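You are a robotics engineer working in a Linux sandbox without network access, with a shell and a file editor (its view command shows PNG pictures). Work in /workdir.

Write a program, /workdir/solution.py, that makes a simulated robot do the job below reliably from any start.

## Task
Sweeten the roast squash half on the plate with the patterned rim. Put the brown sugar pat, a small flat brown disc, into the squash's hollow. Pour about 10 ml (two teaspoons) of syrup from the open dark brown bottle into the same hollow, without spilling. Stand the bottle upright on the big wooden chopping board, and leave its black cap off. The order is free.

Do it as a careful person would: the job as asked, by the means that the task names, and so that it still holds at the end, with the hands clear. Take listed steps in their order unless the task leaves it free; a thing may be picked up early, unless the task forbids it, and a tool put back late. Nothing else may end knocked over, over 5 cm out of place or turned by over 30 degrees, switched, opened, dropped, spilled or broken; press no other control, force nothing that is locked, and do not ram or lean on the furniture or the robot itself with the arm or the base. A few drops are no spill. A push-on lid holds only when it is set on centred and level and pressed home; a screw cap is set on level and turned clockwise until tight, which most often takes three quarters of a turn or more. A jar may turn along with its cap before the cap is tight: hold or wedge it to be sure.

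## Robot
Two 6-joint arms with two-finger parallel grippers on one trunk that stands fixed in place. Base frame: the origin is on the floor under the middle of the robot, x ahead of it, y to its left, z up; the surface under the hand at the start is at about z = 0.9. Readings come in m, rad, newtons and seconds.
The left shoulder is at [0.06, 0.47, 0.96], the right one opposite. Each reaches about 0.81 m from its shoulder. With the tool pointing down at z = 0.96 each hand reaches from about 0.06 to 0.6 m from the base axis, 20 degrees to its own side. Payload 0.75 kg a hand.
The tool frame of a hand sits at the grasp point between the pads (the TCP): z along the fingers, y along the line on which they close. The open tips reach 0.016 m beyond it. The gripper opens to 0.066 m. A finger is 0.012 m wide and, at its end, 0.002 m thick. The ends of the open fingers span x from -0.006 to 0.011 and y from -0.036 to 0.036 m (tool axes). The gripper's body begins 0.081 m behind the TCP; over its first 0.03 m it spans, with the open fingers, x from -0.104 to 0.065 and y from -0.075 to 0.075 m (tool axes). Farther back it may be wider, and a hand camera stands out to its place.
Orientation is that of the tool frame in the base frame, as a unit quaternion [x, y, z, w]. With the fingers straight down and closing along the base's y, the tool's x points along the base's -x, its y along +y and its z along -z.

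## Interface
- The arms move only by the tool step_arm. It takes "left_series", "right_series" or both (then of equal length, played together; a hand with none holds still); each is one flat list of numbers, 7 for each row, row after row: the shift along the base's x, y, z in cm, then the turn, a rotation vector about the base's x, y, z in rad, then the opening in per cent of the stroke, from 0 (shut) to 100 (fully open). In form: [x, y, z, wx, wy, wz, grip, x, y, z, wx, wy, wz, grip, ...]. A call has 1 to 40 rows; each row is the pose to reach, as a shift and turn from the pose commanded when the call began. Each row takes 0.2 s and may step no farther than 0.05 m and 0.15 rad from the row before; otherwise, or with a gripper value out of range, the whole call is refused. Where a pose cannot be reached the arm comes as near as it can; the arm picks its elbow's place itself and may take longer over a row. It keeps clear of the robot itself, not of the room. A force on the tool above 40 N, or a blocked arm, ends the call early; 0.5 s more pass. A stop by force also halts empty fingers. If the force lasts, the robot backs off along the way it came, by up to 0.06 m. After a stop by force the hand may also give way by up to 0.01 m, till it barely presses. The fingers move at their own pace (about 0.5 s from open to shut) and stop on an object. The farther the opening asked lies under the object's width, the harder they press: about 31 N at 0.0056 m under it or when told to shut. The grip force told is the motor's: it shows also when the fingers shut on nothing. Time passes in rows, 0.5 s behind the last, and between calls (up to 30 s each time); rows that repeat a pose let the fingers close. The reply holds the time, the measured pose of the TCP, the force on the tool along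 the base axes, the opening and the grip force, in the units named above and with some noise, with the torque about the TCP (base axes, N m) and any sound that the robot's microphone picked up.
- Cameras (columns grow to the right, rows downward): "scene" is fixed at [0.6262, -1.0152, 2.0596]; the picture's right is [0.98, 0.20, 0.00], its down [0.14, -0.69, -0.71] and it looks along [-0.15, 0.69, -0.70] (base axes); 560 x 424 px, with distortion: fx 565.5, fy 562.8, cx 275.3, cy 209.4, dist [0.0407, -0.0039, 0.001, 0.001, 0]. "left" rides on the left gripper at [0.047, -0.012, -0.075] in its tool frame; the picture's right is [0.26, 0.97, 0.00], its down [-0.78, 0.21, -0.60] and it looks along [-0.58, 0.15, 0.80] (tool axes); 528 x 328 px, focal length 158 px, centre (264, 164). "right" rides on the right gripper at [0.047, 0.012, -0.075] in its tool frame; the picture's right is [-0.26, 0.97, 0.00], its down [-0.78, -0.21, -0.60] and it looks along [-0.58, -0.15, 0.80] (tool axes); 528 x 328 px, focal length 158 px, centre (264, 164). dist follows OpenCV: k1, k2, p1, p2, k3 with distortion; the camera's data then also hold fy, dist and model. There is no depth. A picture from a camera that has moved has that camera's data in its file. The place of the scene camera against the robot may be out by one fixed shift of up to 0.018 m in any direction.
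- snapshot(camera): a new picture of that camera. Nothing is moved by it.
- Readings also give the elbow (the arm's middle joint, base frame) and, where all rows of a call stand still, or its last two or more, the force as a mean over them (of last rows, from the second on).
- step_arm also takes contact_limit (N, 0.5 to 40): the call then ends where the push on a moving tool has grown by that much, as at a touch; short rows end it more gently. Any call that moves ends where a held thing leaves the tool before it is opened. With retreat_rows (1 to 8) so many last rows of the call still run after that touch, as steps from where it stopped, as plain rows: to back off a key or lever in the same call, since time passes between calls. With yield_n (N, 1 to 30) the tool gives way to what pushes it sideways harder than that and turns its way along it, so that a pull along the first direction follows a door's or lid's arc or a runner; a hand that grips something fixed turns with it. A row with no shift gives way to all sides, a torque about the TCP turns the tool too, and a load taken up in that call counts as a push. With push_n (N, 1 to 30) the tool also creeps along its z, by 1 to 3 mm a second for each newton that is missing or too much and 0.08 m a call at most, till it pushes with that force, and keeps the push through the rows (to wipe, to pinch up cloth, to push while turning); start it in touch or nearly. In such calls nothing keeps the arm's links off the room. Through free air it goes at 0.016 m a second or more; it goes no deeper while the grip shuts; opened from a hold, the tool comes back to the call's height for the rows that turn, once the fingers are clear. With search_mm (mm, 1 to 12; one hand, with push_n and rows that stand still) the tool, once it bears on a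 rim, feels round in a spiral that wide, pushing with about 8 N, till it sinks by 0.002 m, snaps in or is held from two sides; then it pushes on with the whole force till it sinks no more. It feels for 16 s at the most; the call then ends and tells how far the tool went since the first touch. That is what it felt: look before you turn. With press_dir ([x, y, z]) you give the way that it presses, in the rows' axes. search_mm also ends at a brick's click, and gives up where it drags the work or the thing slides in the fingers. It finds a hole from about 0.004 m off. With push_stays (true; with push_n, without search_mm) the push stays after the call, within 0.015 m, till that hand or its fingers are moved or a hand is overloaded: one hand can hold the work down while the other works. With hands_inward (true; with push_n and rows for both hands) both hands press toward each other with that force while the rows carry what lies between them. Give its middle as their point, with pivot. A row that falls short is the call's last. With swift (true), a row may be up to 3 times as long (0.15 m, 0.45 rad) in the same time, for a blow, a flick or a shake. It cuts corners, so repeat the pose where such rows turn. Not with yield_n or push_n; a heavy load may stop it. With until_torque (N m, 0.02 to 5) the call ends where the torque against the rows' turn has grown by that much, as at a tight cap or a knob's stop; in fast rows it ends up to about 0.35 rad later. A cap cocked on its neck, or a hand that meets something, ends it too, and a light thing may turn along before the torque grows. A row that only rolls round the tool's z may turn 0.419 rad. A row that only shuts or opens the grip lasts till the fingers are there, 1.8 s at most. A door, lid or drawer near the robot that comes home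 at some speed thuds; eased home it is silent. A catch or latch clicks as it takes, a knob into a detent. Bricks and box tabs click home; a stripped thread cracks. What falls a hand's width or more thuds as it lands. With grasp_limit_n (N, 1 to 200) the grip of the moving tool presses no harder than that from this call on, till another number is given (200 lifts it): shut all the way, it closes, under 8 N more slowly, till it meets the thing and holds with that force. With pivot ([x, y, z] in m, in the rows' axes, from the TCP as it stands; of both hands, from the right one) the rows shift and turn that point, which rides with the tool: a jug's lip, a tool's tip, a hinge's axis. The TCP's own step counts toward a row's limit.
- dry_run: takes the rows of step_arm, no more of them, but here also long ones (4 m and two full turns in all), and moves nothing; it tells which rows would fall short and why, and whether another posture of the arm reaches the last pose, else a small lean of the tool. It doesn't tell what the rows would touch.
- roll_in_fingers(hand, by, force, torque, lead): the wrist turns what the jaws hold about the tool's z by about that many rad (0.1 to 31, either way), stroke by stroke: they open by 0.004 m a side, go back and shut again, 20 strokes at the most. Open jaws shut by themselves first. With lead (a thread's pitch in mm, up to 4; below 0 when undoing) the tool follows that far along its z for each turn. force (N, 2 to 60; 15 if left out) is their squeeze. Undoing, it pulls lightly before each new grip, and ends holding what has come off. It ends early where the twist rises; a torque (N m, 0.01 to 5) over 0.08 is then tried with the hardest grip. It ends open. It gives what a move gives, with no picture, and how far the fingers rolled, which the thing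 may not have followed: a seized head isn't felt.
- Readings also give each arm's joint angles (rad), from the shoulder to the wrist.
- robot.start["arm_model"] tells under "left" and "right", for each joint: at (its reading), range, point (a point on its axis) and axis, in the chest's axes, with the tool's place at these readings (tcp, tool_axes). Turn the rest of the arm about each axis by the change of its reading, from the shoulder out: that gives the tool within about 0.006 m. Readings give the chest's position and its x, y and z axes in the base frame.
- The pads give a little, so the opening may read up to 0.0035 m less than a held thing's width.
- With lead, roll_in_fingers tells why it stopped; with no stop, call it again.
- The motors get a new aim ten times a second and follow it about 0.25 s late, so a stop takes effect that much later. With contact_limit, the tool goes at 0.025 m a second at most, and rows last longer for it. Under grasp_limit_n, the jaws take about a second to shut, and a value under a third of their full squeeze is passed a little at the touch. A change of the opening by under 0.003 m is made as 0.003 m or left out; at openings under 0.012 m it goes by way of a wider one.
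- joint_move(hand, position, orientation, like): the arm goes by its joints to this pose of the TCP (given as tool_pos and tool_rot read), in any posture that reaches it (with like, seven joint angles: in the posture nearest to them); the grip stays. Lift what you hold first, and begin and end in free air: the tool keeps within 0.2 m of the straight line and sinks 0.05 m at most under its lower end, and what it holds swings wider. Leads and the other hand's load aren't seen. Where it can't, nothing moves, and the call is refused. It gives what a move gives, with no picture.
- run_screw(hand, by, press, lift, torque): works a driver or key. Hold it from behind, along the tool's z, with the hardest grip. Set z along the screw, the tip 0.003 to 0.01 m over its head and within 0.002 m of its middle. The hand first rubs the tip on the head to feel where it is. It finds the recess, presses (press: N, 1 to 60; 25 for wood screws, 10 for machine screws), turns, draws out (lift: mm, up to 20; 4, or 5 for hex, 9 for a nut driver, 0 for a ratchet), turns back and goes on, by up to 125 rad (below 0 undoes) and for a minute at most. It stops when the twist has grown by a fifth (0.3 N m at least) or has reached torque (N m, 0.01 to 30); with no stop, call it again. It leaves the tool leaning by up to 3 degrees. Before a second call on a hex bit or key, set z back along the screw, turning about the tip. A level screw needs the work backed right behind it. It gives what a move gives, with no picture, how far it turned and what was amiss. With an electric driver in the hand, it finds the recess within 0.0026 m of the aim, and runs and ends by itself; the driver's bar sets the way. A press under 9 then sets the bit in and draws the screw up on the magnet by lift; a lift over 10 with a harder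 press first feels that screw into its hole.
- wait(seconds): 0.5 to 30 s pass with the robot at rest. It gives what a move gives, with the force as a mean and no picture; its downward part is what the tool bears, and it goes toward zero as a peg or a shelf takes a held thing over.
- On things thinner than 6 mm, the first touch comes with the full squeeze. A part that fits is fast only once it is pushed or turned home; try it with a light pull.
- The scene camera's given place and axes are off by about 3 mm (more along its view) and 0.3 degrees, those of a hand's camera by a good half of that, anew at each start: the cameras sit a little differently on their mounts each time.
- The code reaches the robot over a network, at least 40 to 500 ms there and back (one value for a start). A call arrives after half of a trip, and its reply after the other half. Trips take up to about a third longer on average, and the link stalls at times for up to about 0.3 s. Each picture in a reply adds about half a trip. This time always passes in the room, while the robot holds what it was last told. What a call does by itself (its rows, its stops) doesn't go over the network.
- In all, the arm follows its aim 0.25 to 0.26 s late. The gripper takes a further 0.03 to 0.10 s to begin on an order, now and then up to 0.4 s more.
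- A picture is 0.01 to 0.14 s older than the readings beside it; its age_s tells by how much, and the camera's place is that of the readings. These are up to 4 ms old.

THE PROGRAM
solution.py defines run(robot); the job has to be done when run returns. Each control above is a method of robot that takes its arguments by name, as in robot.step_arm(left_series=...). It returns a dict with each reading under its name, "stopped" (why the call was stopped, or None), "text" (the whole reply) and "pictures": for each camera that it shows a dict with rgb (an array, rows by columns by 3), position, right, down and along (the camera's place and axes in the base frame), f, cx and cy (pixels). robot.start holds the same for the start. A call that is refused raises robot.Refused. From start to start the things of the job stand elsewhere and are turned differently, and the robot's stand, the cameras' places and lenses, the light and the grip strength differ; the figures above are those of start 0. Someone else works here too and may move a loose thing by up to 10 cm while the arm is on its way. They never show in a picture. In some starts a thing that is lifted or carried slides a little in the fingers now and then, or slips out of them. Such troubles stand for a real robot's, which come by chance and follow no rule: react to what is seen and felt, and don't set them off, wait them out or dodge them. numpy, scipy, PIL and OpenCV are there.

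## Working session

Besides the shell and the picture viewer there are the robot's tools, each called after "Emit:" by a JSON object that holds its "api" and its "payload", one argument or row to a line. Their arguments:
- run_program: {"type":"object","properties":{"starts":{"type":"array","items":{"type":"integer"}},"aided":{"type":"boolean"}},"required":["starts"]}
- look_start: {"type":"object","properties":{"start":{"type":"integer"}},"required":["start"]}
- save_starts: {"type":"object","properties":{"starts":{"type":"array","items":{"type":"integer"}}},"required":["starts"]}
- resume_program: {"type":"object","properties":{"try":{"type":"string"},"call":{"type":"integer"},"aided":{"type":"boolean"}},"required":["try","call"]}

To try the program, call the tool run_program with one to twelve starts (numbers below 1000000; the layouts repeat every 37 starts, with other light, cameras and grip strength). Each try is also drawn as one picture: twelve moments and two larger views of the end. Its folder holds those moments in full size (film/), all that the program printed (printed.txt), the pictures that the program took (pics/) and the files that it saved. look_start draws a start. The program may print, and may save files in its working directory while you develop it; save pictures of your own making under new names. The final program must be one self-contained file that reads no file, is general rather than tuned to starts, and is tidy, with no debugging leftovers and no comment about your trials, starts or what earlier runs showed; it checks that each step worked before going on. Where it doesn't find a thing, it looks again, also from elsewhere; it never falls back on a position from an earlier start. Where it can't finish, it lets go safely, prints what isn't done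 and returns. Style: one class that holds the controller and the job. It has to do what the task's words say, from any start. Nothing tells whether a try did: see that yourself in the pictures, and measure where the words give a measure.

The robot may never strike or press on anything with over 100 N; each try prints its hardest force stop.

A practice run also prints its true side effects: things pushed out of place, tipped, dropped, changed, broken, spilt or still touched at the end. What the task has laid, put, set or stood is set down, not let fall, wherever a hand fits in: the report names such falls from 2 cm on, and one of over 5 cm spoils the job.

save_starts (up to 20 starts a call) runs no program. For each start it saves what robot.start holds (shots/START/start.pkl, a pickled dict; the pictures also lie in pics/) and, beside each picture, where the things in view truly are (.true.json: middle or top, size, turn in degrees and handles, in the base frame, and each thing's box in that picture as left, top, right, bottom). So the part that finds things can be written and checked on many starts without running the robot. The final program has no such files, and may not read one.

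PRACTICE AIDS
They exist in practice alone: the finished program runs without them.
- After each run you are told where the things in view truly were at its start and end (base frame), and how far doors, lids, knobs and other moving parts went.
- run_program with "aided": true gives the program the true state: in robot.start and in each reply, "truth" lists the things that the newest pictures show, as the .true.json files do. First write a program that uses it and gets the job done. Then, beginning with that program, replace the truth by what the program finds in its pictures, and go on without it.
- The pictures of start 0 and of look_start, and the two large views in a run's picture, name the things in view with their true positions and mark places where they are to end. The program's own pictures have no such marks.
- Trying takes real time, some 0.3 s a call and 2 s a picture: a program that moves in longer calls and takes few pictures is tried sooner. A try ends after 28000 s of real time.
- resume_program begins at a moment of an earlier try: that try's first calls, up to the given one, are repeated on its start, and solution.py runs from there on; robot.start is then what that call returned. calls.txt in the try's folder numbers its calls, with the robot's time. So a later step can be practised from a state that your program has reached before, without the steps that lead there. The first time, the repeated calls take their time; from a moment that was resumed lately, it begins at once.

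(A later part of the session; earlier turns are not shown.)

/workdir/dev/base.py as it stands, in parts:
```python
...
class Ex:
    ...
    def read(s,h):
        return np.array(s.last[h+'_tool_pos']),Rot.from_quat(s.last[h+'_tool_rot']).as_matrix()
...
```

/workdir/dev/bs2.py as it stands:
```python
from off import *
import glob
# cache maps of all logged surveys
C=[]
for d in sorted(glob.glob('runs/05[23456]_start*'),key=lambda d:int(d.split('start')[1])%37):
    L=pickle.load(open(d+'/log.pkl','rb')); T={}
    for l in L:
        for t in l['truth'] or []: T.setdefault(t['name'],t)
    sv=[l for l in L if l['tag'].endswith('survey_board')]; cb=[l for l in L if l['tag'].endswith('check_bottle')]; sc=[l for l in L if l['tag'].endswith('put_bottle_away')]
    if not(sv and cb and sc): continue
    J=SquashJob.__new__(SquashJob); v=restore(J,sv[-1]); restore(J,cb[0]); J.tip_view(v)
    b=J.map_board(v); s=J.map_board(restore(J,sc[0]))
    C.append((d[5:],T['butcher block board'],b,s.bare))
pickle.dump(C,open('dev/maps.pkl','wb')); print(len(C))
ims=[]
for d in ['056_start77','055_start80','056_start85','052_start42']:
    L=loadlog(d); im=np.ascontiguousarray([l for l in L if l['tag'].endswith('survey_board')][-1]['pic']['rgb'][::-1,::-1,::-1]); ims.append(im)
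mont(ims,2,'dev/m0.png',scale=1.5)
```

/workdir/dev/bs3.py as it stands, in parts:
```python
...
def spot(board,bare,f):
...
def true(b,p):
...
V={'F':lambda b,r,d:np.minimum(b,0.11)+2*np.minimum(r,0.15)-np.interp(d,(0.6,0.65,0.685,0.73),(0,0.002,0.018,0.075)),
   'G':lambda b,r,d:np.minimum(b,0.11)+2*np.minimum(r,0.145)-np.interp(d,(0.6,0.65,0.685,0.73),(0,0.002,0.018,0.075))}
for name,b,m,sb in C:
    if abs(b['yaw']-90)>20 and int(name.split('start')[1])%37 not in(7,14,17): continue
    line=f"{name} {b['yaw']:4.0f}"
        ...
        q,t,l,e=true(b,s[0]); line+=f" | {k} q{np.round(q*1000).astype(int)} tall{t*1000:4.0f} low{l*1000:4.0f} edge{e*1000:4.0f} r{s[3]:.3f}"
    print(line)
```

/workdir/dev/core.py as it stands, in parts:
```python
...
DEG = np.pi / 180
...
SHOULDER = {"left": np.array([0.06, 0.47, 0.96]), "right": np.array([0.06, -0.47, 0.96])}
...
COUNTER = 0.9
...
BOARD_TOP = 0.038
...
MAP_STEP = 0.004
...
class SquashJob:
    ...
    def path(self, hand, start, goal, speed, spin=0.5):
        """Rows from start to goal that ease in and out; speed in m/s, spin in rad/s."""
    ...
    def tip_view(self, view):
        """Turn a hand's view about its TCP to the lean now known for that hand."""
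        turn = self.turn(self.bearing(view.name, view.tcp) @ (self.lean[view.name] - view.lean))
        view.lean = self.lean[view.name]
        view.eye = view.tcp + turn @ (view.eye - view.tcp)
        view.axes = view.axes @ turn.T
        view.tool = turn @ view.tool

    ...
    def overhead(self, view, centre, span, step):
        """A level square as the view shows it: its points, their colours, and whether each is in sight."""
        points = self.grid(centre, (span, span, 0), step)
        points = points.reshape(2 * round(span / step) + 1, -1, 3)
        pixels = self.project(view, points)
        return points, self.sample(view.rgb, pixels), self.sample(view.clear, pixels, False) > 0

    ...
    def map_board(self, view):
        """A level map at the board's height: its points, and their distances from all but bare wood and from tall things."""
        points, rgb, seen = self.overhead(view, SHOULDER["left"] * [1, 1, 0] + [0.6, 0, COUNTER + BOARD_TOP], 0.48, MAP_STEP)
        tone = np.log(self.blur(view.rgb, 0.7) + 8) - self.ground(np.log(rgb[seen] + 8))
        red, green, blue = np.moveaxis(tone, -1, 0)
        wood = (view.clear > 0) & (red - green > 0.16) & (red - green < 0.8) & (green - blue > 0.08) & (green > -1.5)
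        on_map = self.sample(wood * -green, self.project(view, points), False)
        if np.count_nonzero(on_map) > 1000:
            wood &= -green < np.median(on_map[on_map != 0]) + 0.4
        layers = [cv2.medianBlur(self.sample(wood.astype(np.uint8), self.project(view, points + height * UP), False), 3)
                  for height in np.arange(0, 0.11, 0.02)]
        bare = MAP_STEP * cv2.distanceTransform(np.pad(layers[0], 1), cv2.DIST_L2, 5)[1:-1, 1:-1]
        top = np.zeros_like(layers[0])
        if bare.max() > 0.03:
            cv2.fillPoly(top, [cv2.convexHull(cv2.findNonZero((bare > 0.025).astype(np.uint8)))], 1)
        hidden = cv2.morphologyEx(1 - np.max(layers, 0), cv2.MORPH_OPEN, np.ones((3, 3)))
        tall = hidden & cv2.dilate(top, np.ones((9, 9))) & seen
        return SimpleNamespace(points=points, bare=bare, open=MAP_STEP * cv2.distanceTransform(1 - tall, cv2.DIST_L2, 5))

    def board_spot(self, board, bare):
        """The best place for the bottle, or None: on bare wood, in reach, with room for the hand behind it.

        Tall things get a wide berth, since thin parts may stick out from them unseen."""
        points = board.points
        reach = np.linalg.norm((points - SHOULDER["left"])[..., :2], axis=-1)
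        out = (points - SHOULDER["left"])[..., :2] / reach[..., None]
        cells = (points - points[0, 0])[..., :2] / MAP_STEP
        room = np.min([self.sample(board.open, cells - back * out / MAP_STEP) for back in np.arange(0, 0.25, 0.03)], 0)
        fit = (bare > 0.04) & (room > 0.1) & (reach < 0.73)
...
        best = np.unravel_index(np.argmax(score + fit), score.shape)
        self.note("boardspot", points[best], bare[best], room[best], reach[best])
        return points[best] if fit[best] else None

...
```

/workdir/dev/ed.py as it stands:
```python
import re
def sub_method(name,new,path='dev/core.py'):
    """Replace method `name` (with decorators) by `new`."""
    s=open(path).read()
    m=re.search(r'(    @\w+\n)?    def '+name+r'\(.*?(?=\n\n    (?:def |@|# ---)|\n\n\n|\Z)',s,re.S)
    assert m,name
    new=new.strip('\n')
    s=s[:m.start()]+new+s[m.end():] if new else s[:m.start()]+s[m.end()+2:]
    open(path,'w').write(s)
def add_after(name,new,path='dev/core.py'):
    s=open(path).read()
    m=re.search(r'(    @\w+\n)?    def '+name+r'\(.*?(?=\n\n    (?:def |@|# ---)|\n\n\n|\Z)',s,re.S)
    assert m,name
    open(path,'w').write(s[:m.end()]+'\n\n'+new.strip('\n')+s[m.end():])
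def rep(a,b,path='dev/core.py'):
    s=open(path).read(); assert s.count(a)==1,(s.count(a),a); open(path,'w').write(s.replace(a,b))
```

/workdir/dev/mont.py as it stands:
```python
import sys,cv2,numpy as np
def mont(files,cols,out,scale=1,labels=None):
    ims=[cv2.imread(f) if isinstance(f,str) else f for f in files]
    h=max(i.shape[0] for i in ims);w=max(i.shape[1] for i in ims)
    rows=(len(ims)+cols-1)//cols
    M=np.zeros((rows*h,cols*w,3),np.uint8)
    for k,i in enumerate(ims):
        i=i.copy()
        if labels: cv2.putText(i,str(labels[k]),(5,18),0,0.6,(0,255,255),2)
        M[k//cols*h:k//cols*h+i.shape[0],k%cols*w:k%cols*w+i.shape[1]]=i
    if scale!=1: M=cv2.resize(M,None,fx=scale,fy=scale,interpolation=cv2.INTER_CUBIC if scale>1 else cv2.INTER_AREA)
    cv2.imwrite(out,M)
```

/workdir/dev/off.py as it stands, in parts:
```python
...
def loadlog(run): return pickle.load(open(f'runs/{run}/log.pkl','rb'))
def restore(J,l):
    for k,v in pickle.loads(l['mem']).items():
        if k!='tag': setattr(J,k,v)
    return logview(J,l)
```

```bash
cd /workdir; python3 dev/rq.py 059; grep boardspot runs/059_start*/notes.txt | cut -c6-; cat > dev/bm.py <<'EOF'
from off import *
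ims=[]
for d in sys.argv[1:]:
    L=loadlog(d)
    sv=[l for l in L if l['tag'].endswith('survey_board')]; cb=[l for l in L if l['tag'].endswith('check_bottle')]; sc=[l for l in L if l['tag'].endswith('put_bottle_away')]
    J=SquashJob.__new__(SquashJob); v=restore(J,sv[-1]); restore(J,cb[0]); J.tip_view(v); print(J.lean['left']/DEG)
    b=J.map_board(v); w=restore(J,sc[0]); s=J.map_board(w)
    for view,m in((v,b),(w,s)):
        _,rgb,seen=J.overhead(view,SHOULDER['left']*[1,1,0]+[0.6,0,COUNTER+BOARD_TOP],0.48,MAP_STEP)
        im=np.ascontiguousarray(rgb[...,::-1].astype(np.uint8)); im[(m.bare>0)&(m.bare<0.006)]=(0,255,0); im[m.open==0]=im[m.open==0]//2+np.array([127,0,0],np.uint8)
        ims.append(cv2.resize(im[::-1][30:220,60:],None,fx=2.1,fy=2.1,interpolation=cv2.INTER_NEAREST))
mont(ims,4,'dev/m0.png')
EOF
python3 dev/bm.py 059_start117 058_start117 059_start151 059_start159
```

```text
059_start117  dose 1.4 3.3 5.4 7.5 9.5 => ['9.6332'] lip [  0   7 135] pat [[0, 1, 4]] h [91] 91 F (24, '148l') 
      [70.5 c59 p20] TROUBLE regrasp 0.0908
059_start118  dose 1.3 2.6 5.1 7.2 9.4 => ['9.4013'] lip [  2   2 143] pat [[-2, -3, 4]] h [89] 89 F (31, '173l') 
      [89.3 c65 p22] TROUBLE regrasp 0.0893
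059_start151  dose 0.9 2.7 4.4 7.0 8.6 10.6 => ['10.5805'] lip [  2   0 136] pat [[-2, -5, 5]] h [90] 90 F (27, '18r') 
      [82.8 c65 p22] TROUBLE regrasp 0.0897
059_start159  dose 0.8 3.0 4.7 6.7 9.2 => ['9.3427'] lip [ -2   0 137] pat [[-3, -4, 4]] h [91] 91 F (29, '174l') 
      [70.2 c57 p20] TROUBLE regrasp 0.0905
059_start117/notes.txt:[49.0 c39 p13] boardspot [0.612 0.594 0.938] 0.0808 0.1208 0.5658
059_start117/notes.txt:[205.3 c174 p69] boardspot [0.652 0.59  0.938] 0.0879 0.1075 0.604
059_start118/notes.txt:[62.4 c45 p15] boardspot [0.72  0.486 0.938] 0.1112 0.1936 0.6602
059_start118/notes.txt:[230.5 c169 p67] boardspot [0.732 0.482 0.938] 0.1104 0.2168 0.6721
059_start151/notes.txt:[54.8 c43 p15] boardspot [0.688 0.194 0.938] 0.0408 0.1466 0.686
059_start151/notes.txt:[216.4 c171 p69] boardspot [0.692 0.206 0.938] 0.0439 0.1465 0.6849
059_start159/notes.txt:[47.4 c38 p13] boardspot [0.716 0.266 0.938] 0.084 0.147 0.687
059_start159/notes.txt:[197.1 c169 p69] boardspot [0.716 0.254 0.938] 0.0408 0.1472 0.6906
[0.44735905 1.38365523 0.        ]
[0.28290375 2.31994717 0.        ]
[ 2.65590577 -1.79446184  0.        ]
[-4.77500883 -1.27672559  0.        ]
```

View /workdir/dev/m0.png

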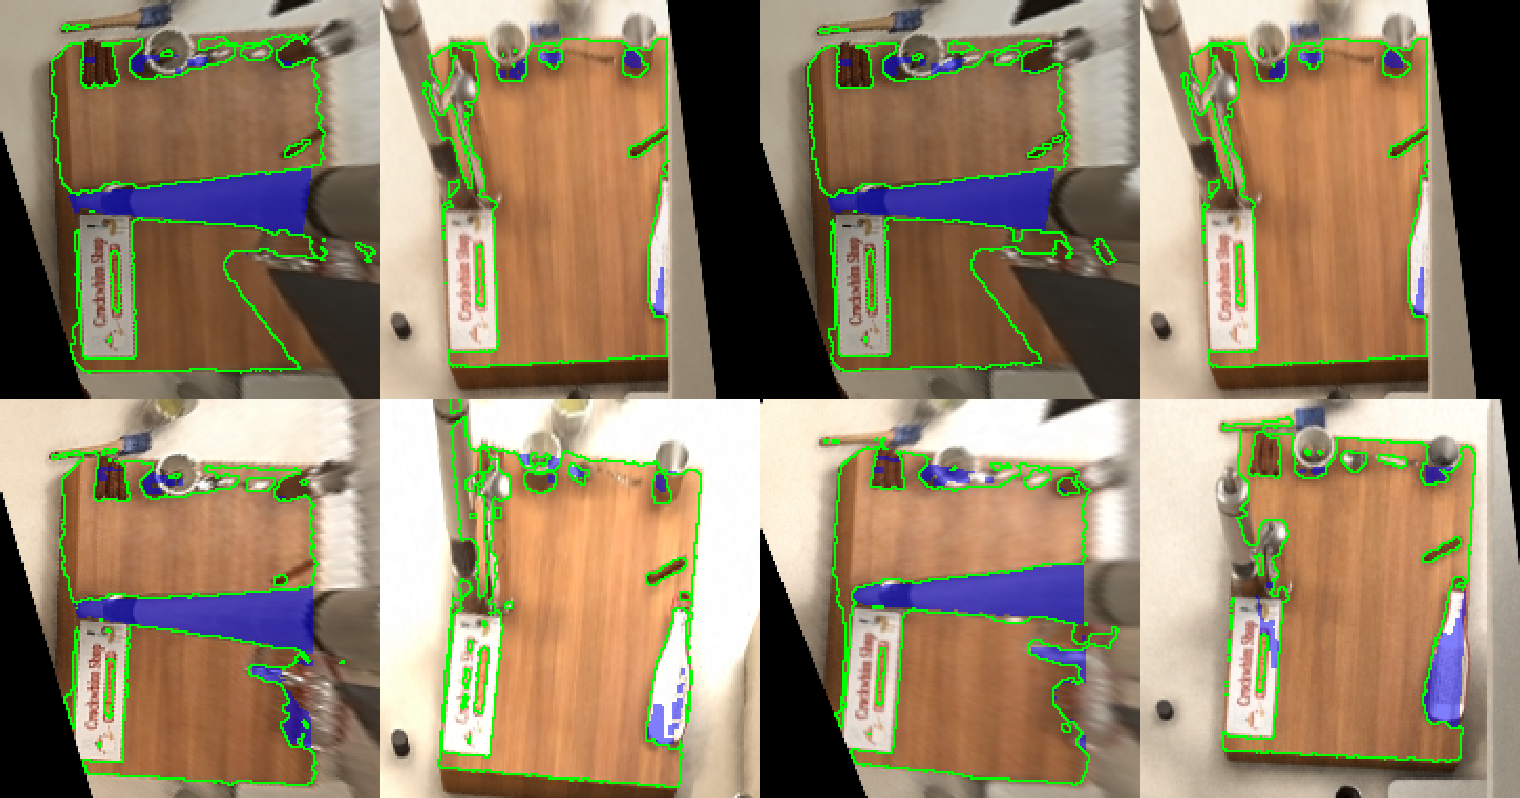

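```bash
cd /workdir; sed -i 's/05\[23456\]/05[2-9]/' dev/bs2.py; python3 dev/bs2.py; python3 - <<'EOF'
s=open('dev/bs3.py').read()
a=s.index("V={"); b=s.index("for name,b,m,sb")
s=s[:a]+'''V={'H':lambda b,r,d:np.minimum(b,0.11)+3*np.minimum(r,0.145)-np.interp(d,(0.6,0.65,0.685,0.73),(0,0.002,0.018,0.075)),
   'far':lambda b,r,d:np.minimum(b,0.11)+3*np.minimum(r,0.145)-np.interp(d+0.045,(0.6,0.65,0.685,0.73,0.731),(0,0.002,0.018,0.075,1))}
'''+s[b:].replace("if abs(b['yaw']-90)>20 and int(name.split('start')[1])%37 not in(7,14,17): continue","").replace("    print(line)","    s=spot(m,np.minimum(m.bare,sb+0.02),V['H']) or spot(m,m.bare,V['H']); q,t,l,e=true(b,s[0])\n    if abs(b['yaw']-90)<20 or min(t,l,e)<0.04: print(line)")
open('dev/bs3.py','w').write(s)
EOF
python3 dev/bs3.py
```

```text
60
054_start77   85 | H q[-203   73] tall  39 low  31 edge  74 r0.686 | far q[-196   85] tall  37 low  19 edge  81 r0.672
059_start151   85 | H q[-199   73] tall  36 low  31 edge  78 r0.685 | far q[-199   77] tall  38 low  27 edge  78 r0.681
057_start77   85 | H q[-199   73] tall  36 low  31 edge  78 r0.685 | far q[-195   77] tall  35 low  27 edge  82 r0.680
055_start77   85 | H q[-199   73] tall  36 low  31 edge  78 r0.685 | far q[-188   86] tall  31 low  18 edge  89 r0.669
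058_start114   85 | H q[-199   73] tall  36 low  31 edge  78 r0.685 | far q[-199   77] tall  38 low  27 edge  78 r0.681
056_start77   85 | H q[-199   73] tall  36 low  31 edge  78 r0.685 | far q[-193   90] tall  36 low  14 edge  84 r0.667
057_start79   91 | H q[-216   55] tall  43 low  49 edge  61 r0.660 | far q[-208   71] tall  41 low  33 edge  69 r0.643
054_start79   91 | H q[-204   79] tall  40 low  25 edge  73 r0.634 | far q[-204   79] tall  40 low  25 edge  73 r0.634
052_start42   91 | H q[-196   66] tall  32 low  38 edge  81 r0.643 | far q[-196   70] tall  32 low  34 edge  81 r0.639
059_start117   93 | H q[-230   70] tall  46 low  34 edge  47 r0.700 | far q[149 110] tall  19 low  44 edge  90 r0.604
057_start80   93 | H q[-225   78] tall  46 low  26 edge  52 r0.692 | far q[145 107] tall  15 low  48 edge  93 r0.607
058_start117   93 | H q[-225   82] tall  47 low  22 edge  52 r0.688 | far q[145 111] tall  16 low  48 edge  89 r0.603
052_start43   93 | H q[-225   82] tall  47 low  22 edge  52 r0.688 | far q[-224   94] tall  50 low  10 edge  53 r0.677
055_start80   93 | H q[-229   86] tall  51 low  18 edge  48 r0.686 | far q[-229   90] tall  52 low  14 edge  48 r0.682
056_start85   87 | H q[-197   87] tall  43 low  17 edge  80 r0.687 | far q[-190  103] tall  41 low   1 edge  87 r0.669
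057_start85   87 | H q[-193   87] tall  40 low  17 edge  84 r0.686 | far q[-189   99] tall  40 low   5 edge  88 r0.673
053_start48   87 | H q[-193   87] tall  40 low  17 edge  84 r0.686 | far q[-193   95] tall  42 low   9 edge  84 r0.678
059_start159   87 | H q[-197   83] tall  42 low  21 edge  80 r0.691 | far q[-177   84] tall  27 low  20 edge 100 r0.685
058_start122   87 | H q[-197   87] tall  43 low  17 edge  80 r0.687 | far q[133 216] tall  30 low  59 edge -16 r0.553
```

```bash
cd /workdir; python3 - <<'EOF'
s=open('dev/bs3.py').read()
a=s.index("V={"); b=s.index("for name,b,m,sb")
s=s[:a]+'''F=lambda b,r,d:np.minimum(b,0.11)+np.interp(r,(0.1,0.13,0.145),(0,0.025,0.11))-np.interp(d,(0.6,0.65,0.685,0.73),(0,0.002,0.018,0.1))
V={'H':F,'far':lambda b,r,d:F(b,r,d+0.045)-(d>0.685)}
'''+s[b:]
open('dev/bs3.py','w').write(s)
EOF
python3 dev/bs3.py
```

```text
054_start77   85 | H q[-203   73] tall  39 low  31 edge  74 r0.686 | far q[-196   85] tall  37 low  19 edge  81 r0.672
059_start151   85 | H q[-199   73] tall  36 low  31 edge  78 r0.685 | far q[-199   77] tall  38 low  27 edge  78 r0.681
057_start77   85 | H q[-199   73] tall  36 low  31 edge  78 r0.685 | far q[-195   77] tall  35 low  27 edge  82 r0.680
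055_start77   85 | H q[-199   73] tall  36 low  31 edge  78 r0.685 | far q[-188   86] tall  31 low  18 edge  89 r0.669
058_start114   85 | H q[-199   77] tall  38 low  27 edge  78 r0.681 | far q[-199   77] tall  38 low  27 edge  78 r0.681
056_start77   85 | H q[-199   77] tall  38 low  27 edge  78 r0.681 | far q[-193   90] tall  36 low  14 edge  84 r0.667
057_start79   91 | H q[-216   55] tall  43 low  49 edge  61 r0.660 | far q[-208   75] tall  42 low  29 edge  69 r0.639
054_start79   91 | H q[-204   79] tall  40 low  25 edge  73 r0.634 | far q[-204   79] tall  40 low  25 edge  73 r0.634
052_start42   91 | H q[-196   66] tall  32 low  38 edge  81 r0.643 | far q[-196   70] tall  32 low  34 edge  81 r0.639
059_start117   93 | H q[-230   70] tall  46 low  34 edge  47 r0.700 | far q[145 107] tall  15 low  48 edge  93 r0.607
057_start80   93 | H q[-225   78] tall  46 low  26 edge  52 r0.692 | far q[141 103] tall  11 low  52 edge  97 r0.610
058_start117   93 | H q[-225   82] tall  47 low  22 edge  52 r0.688 | far q[141 103] tall  11 low  52 edge  97 r0.610
052_start43   93 | H q[-225   86] tall  48 low  18 edge  52 r0.684 | far q[-224   94] tall  50 low  10 edge  53 r0.677
055_start80   93 | H q[-229   86] tall  51 low  18 edge  48 r0.686 | far q[141 103] tall  11 low  52 edge  97 r0.610
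056_start85   87 | H q[-197   91] tall  44 low  13 edge  80 r0.683 | far q[-194  103] tall  44 low   1 edge  83 r0.670
057_start85   87 | H q[-193   87] tall  40 low  17 edge  84 r0.686 | far q[-189   99] tall  40 low   5 edge  88 r0.673
053_start48   87 | H q[-193   87] tall  40 low  17 edge  84 r0.686 | far q[-193   95] tall  42 low   9 edge  84 r0.678
059_start159   87 | H q[-197   83] tall  42 low  21 edge  80 r0.691 | far q[134 188] tall  14 low  57 edge  12 r0.581
058_start122   87 | H q[-197   87] tall  43 low  17 edge  80 r0.687 | far q[133 212] tall  27 low  59 edge -12 r0.557
053_start54  -90 | H q[107 -74] tall 165 low  34 edge 126 r0.642 | far q[107 -78] tall 169 low  30 edge 122 r0.638
```

```bash
cd /workdir; cat > dev/e41.py <<'EOF'
import sys; sys.path.insert(0,'dev')
from ed import *
rep('''        tall = hidden & cv2.dilate(top, np.ones((9, 9))) & seen
        return SimpleNamespace(points=points, bare=bare, open=MAP_STEP * cv2.distanceTransform(1 - tall, cv2.DIST_L2, 5))
''','''        _, labels, stats, _ = cv2.connectedComponentsWithStats(hidden & cv2.dilate(top, np.ones((9, 9))) & seen)
        low = (labels == 0) | (stats[labels, cv2.CC_STAT_AREA] * MAP_STEP ** 2 < 0.003)  # a tall thing hides a long stretch
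        return SimpleNamespace(points=points, bare=bare, open=MAP_STEP * cv2.distanceTransform(np.uint8(low), cv2.DIST_L2, 5))
''')
rep('''        strain = np.interp(reach, (0.6, 0.65, 0.685, 0.73), (0, 0.002, 0.018, 0.075))
        score = np.minimum(bare, 0.11) + 2 * np.minimum(room, 0.145) - strain
''','''        score = (np.minimum(bare, 0.11) + np.interp(room, (0.1, 0.13, 0.145), (0, 0.025, 0.11))
                 - np.interp(reach, (0.5, 0.62, 0.65, 0.685, 0.73), (0.04, 0, 0.002, 0.018, 0.1)))
''')
EOF
python3 dev/e41.py; python3 dev/bs2.py; sed -i 's/np.interp(d,(0.6,0.65,0.685,0.73),(0,0.002,0.018,0.1))/np.interp(d,(0.5,0.62,0.65,0.685,0.73),(0.04,0,0.002,0.018,0.1))/; s/if abs(b\[.yaw.\]-90)<20 or/if abs(b["yaw"]+90)>20 or/' dev/bs3.py; python3 dev/bs3.py
```

```text
60
054_start77   85 | H q[-203   73] tall  39 low  31 edge  74 r0.686 | far q[179 202] tall  57 low  12 edge  -2 r0.550
059_start151   85 | H q[-199   73] tall  36 low  31 edge  78 r0.685 | far q[203 116] tall  53 low -10 edge  74 r0.640
057_start77   85 | H q[-199   73] tall  36 low  31 edge  78 r0.685 | far q[179 202] tall  57 low  12 edge  -2 r0.550
055_start77   85 | H q[-199   73] tall  36 low  31 edge  78 r0.685 | far q[191 203] tall  67 low   0 edge  -3 r0.553
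058_start114   85 | H q[-199   77] tall  38 low  27 edge  78 r0.681 | far q[206 120] tall  57 low -13 edge  71 r0.637
056_start77   85 | H q[-199   77] tall  38 low  27 edge  78 r0.681 | far q[-193   90] tall  36 low  14 edge  84 r0.667
057_start79   91 | H q[-216   55] tall  43 low  49 edge  61 r0.660 | far q[-208   75] tall  42 low  29 edge  69 r0.639
054_start79   91 | H q[-204   79] tall  40 low  25 edge  73 r0.634 | far q[-204   79] tall  40 low  25 edge  73 r0.634
052_start42   91 | H q[-196   66] tall  32 low  38 edge  81 r0.643 | far q[-196   70] tall  32 low  34 edge  81 r0.639
059_start117   93 | H q[204  91] tall  59 low -11 edge  73 r0.633 | far q[191 144] tall  58 low   0 edge  56 r0.579
057_start80   93 | H q[200 100] tall  58 low  -7 edge  77 r0.624 | far q[190 136] tall  56 low   3 edge  64 r0.586
058_start117   93 | H q[196 100] tall  55 low  -3 edge  81 r0.623 | far q[187 144] tall  55 low   4 edge  56 r0.577
052_start43   93 | H q[-225   86] tall  48 low  18 edge  52 r0.684 | far q[-224   94] tall  50 low  10 edge  53 r0.677
055_start80   93 | H q[197 108] tall  57 low  -4 edge  80 r0.615 | far q[197 108] tall  57 low  -4 edge  80 r0.615
056_start85   87 | H q[-197   91] tall  44 low  13 edge  80 r0.683 | far q[-194  103] tall  44 low   1 edge  83 r0.670
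057_start85   87 | H q[-193   87] tall  40 low  17 edge  84 r0.686 | far q[-189   99] tall  40 low   5 edge  88 r0.673
053_start48   87 | H q[-193   87] tall  40 low  17 edge  84 r0.686 | far q[-193   95] tall  42 low   9 edge  84 r0.678
059_start159   87 | H q[171 182] tall  42 low  20 edge  18 r0.597 | far q[171 182] tall  42 low  20 edge  18 r0.597
058_start122   87 | H q[-197   87] tall  43 low  17 edge  80 r0.687 | far q[161 214] tall  46 low  31 edge -14 r0.564
056_start86    4 | H q[-126  -40] tall 158 low  90 edge 151 r0.620 | far q[-170  -37] tall 184 low  93 edge 107 r0.576
053_start49    4 | H q[-126  -44] tall 162 low  86 edge 151 r0.621 | far q[-170  -41] tall 188 low  89 edge 107 r0.577
056_start87  180 | H q[107 -14] tall 111 low  94 edge 170 r0.620 | far q[131 -18] tall 127 low  81 edge 146 r0.596
053_start50  180 | H q[107 -14] tall 111 low  94 edge 170 r0.620 | far q[135 -22] tall 132 low  77 edge 142 r0.592
057_start89  176 | H q[122 -41] tall 142 low  67 edge 155 r0.640 | far q[127 -48] tall 151 low  60 edge 150 r0.636
053_start52  176 | H q[126 -44] tall 148 low  64 edge 151 r0.636 | far q[126 -44] tall 148 low  64 edge 151 r0.636
```

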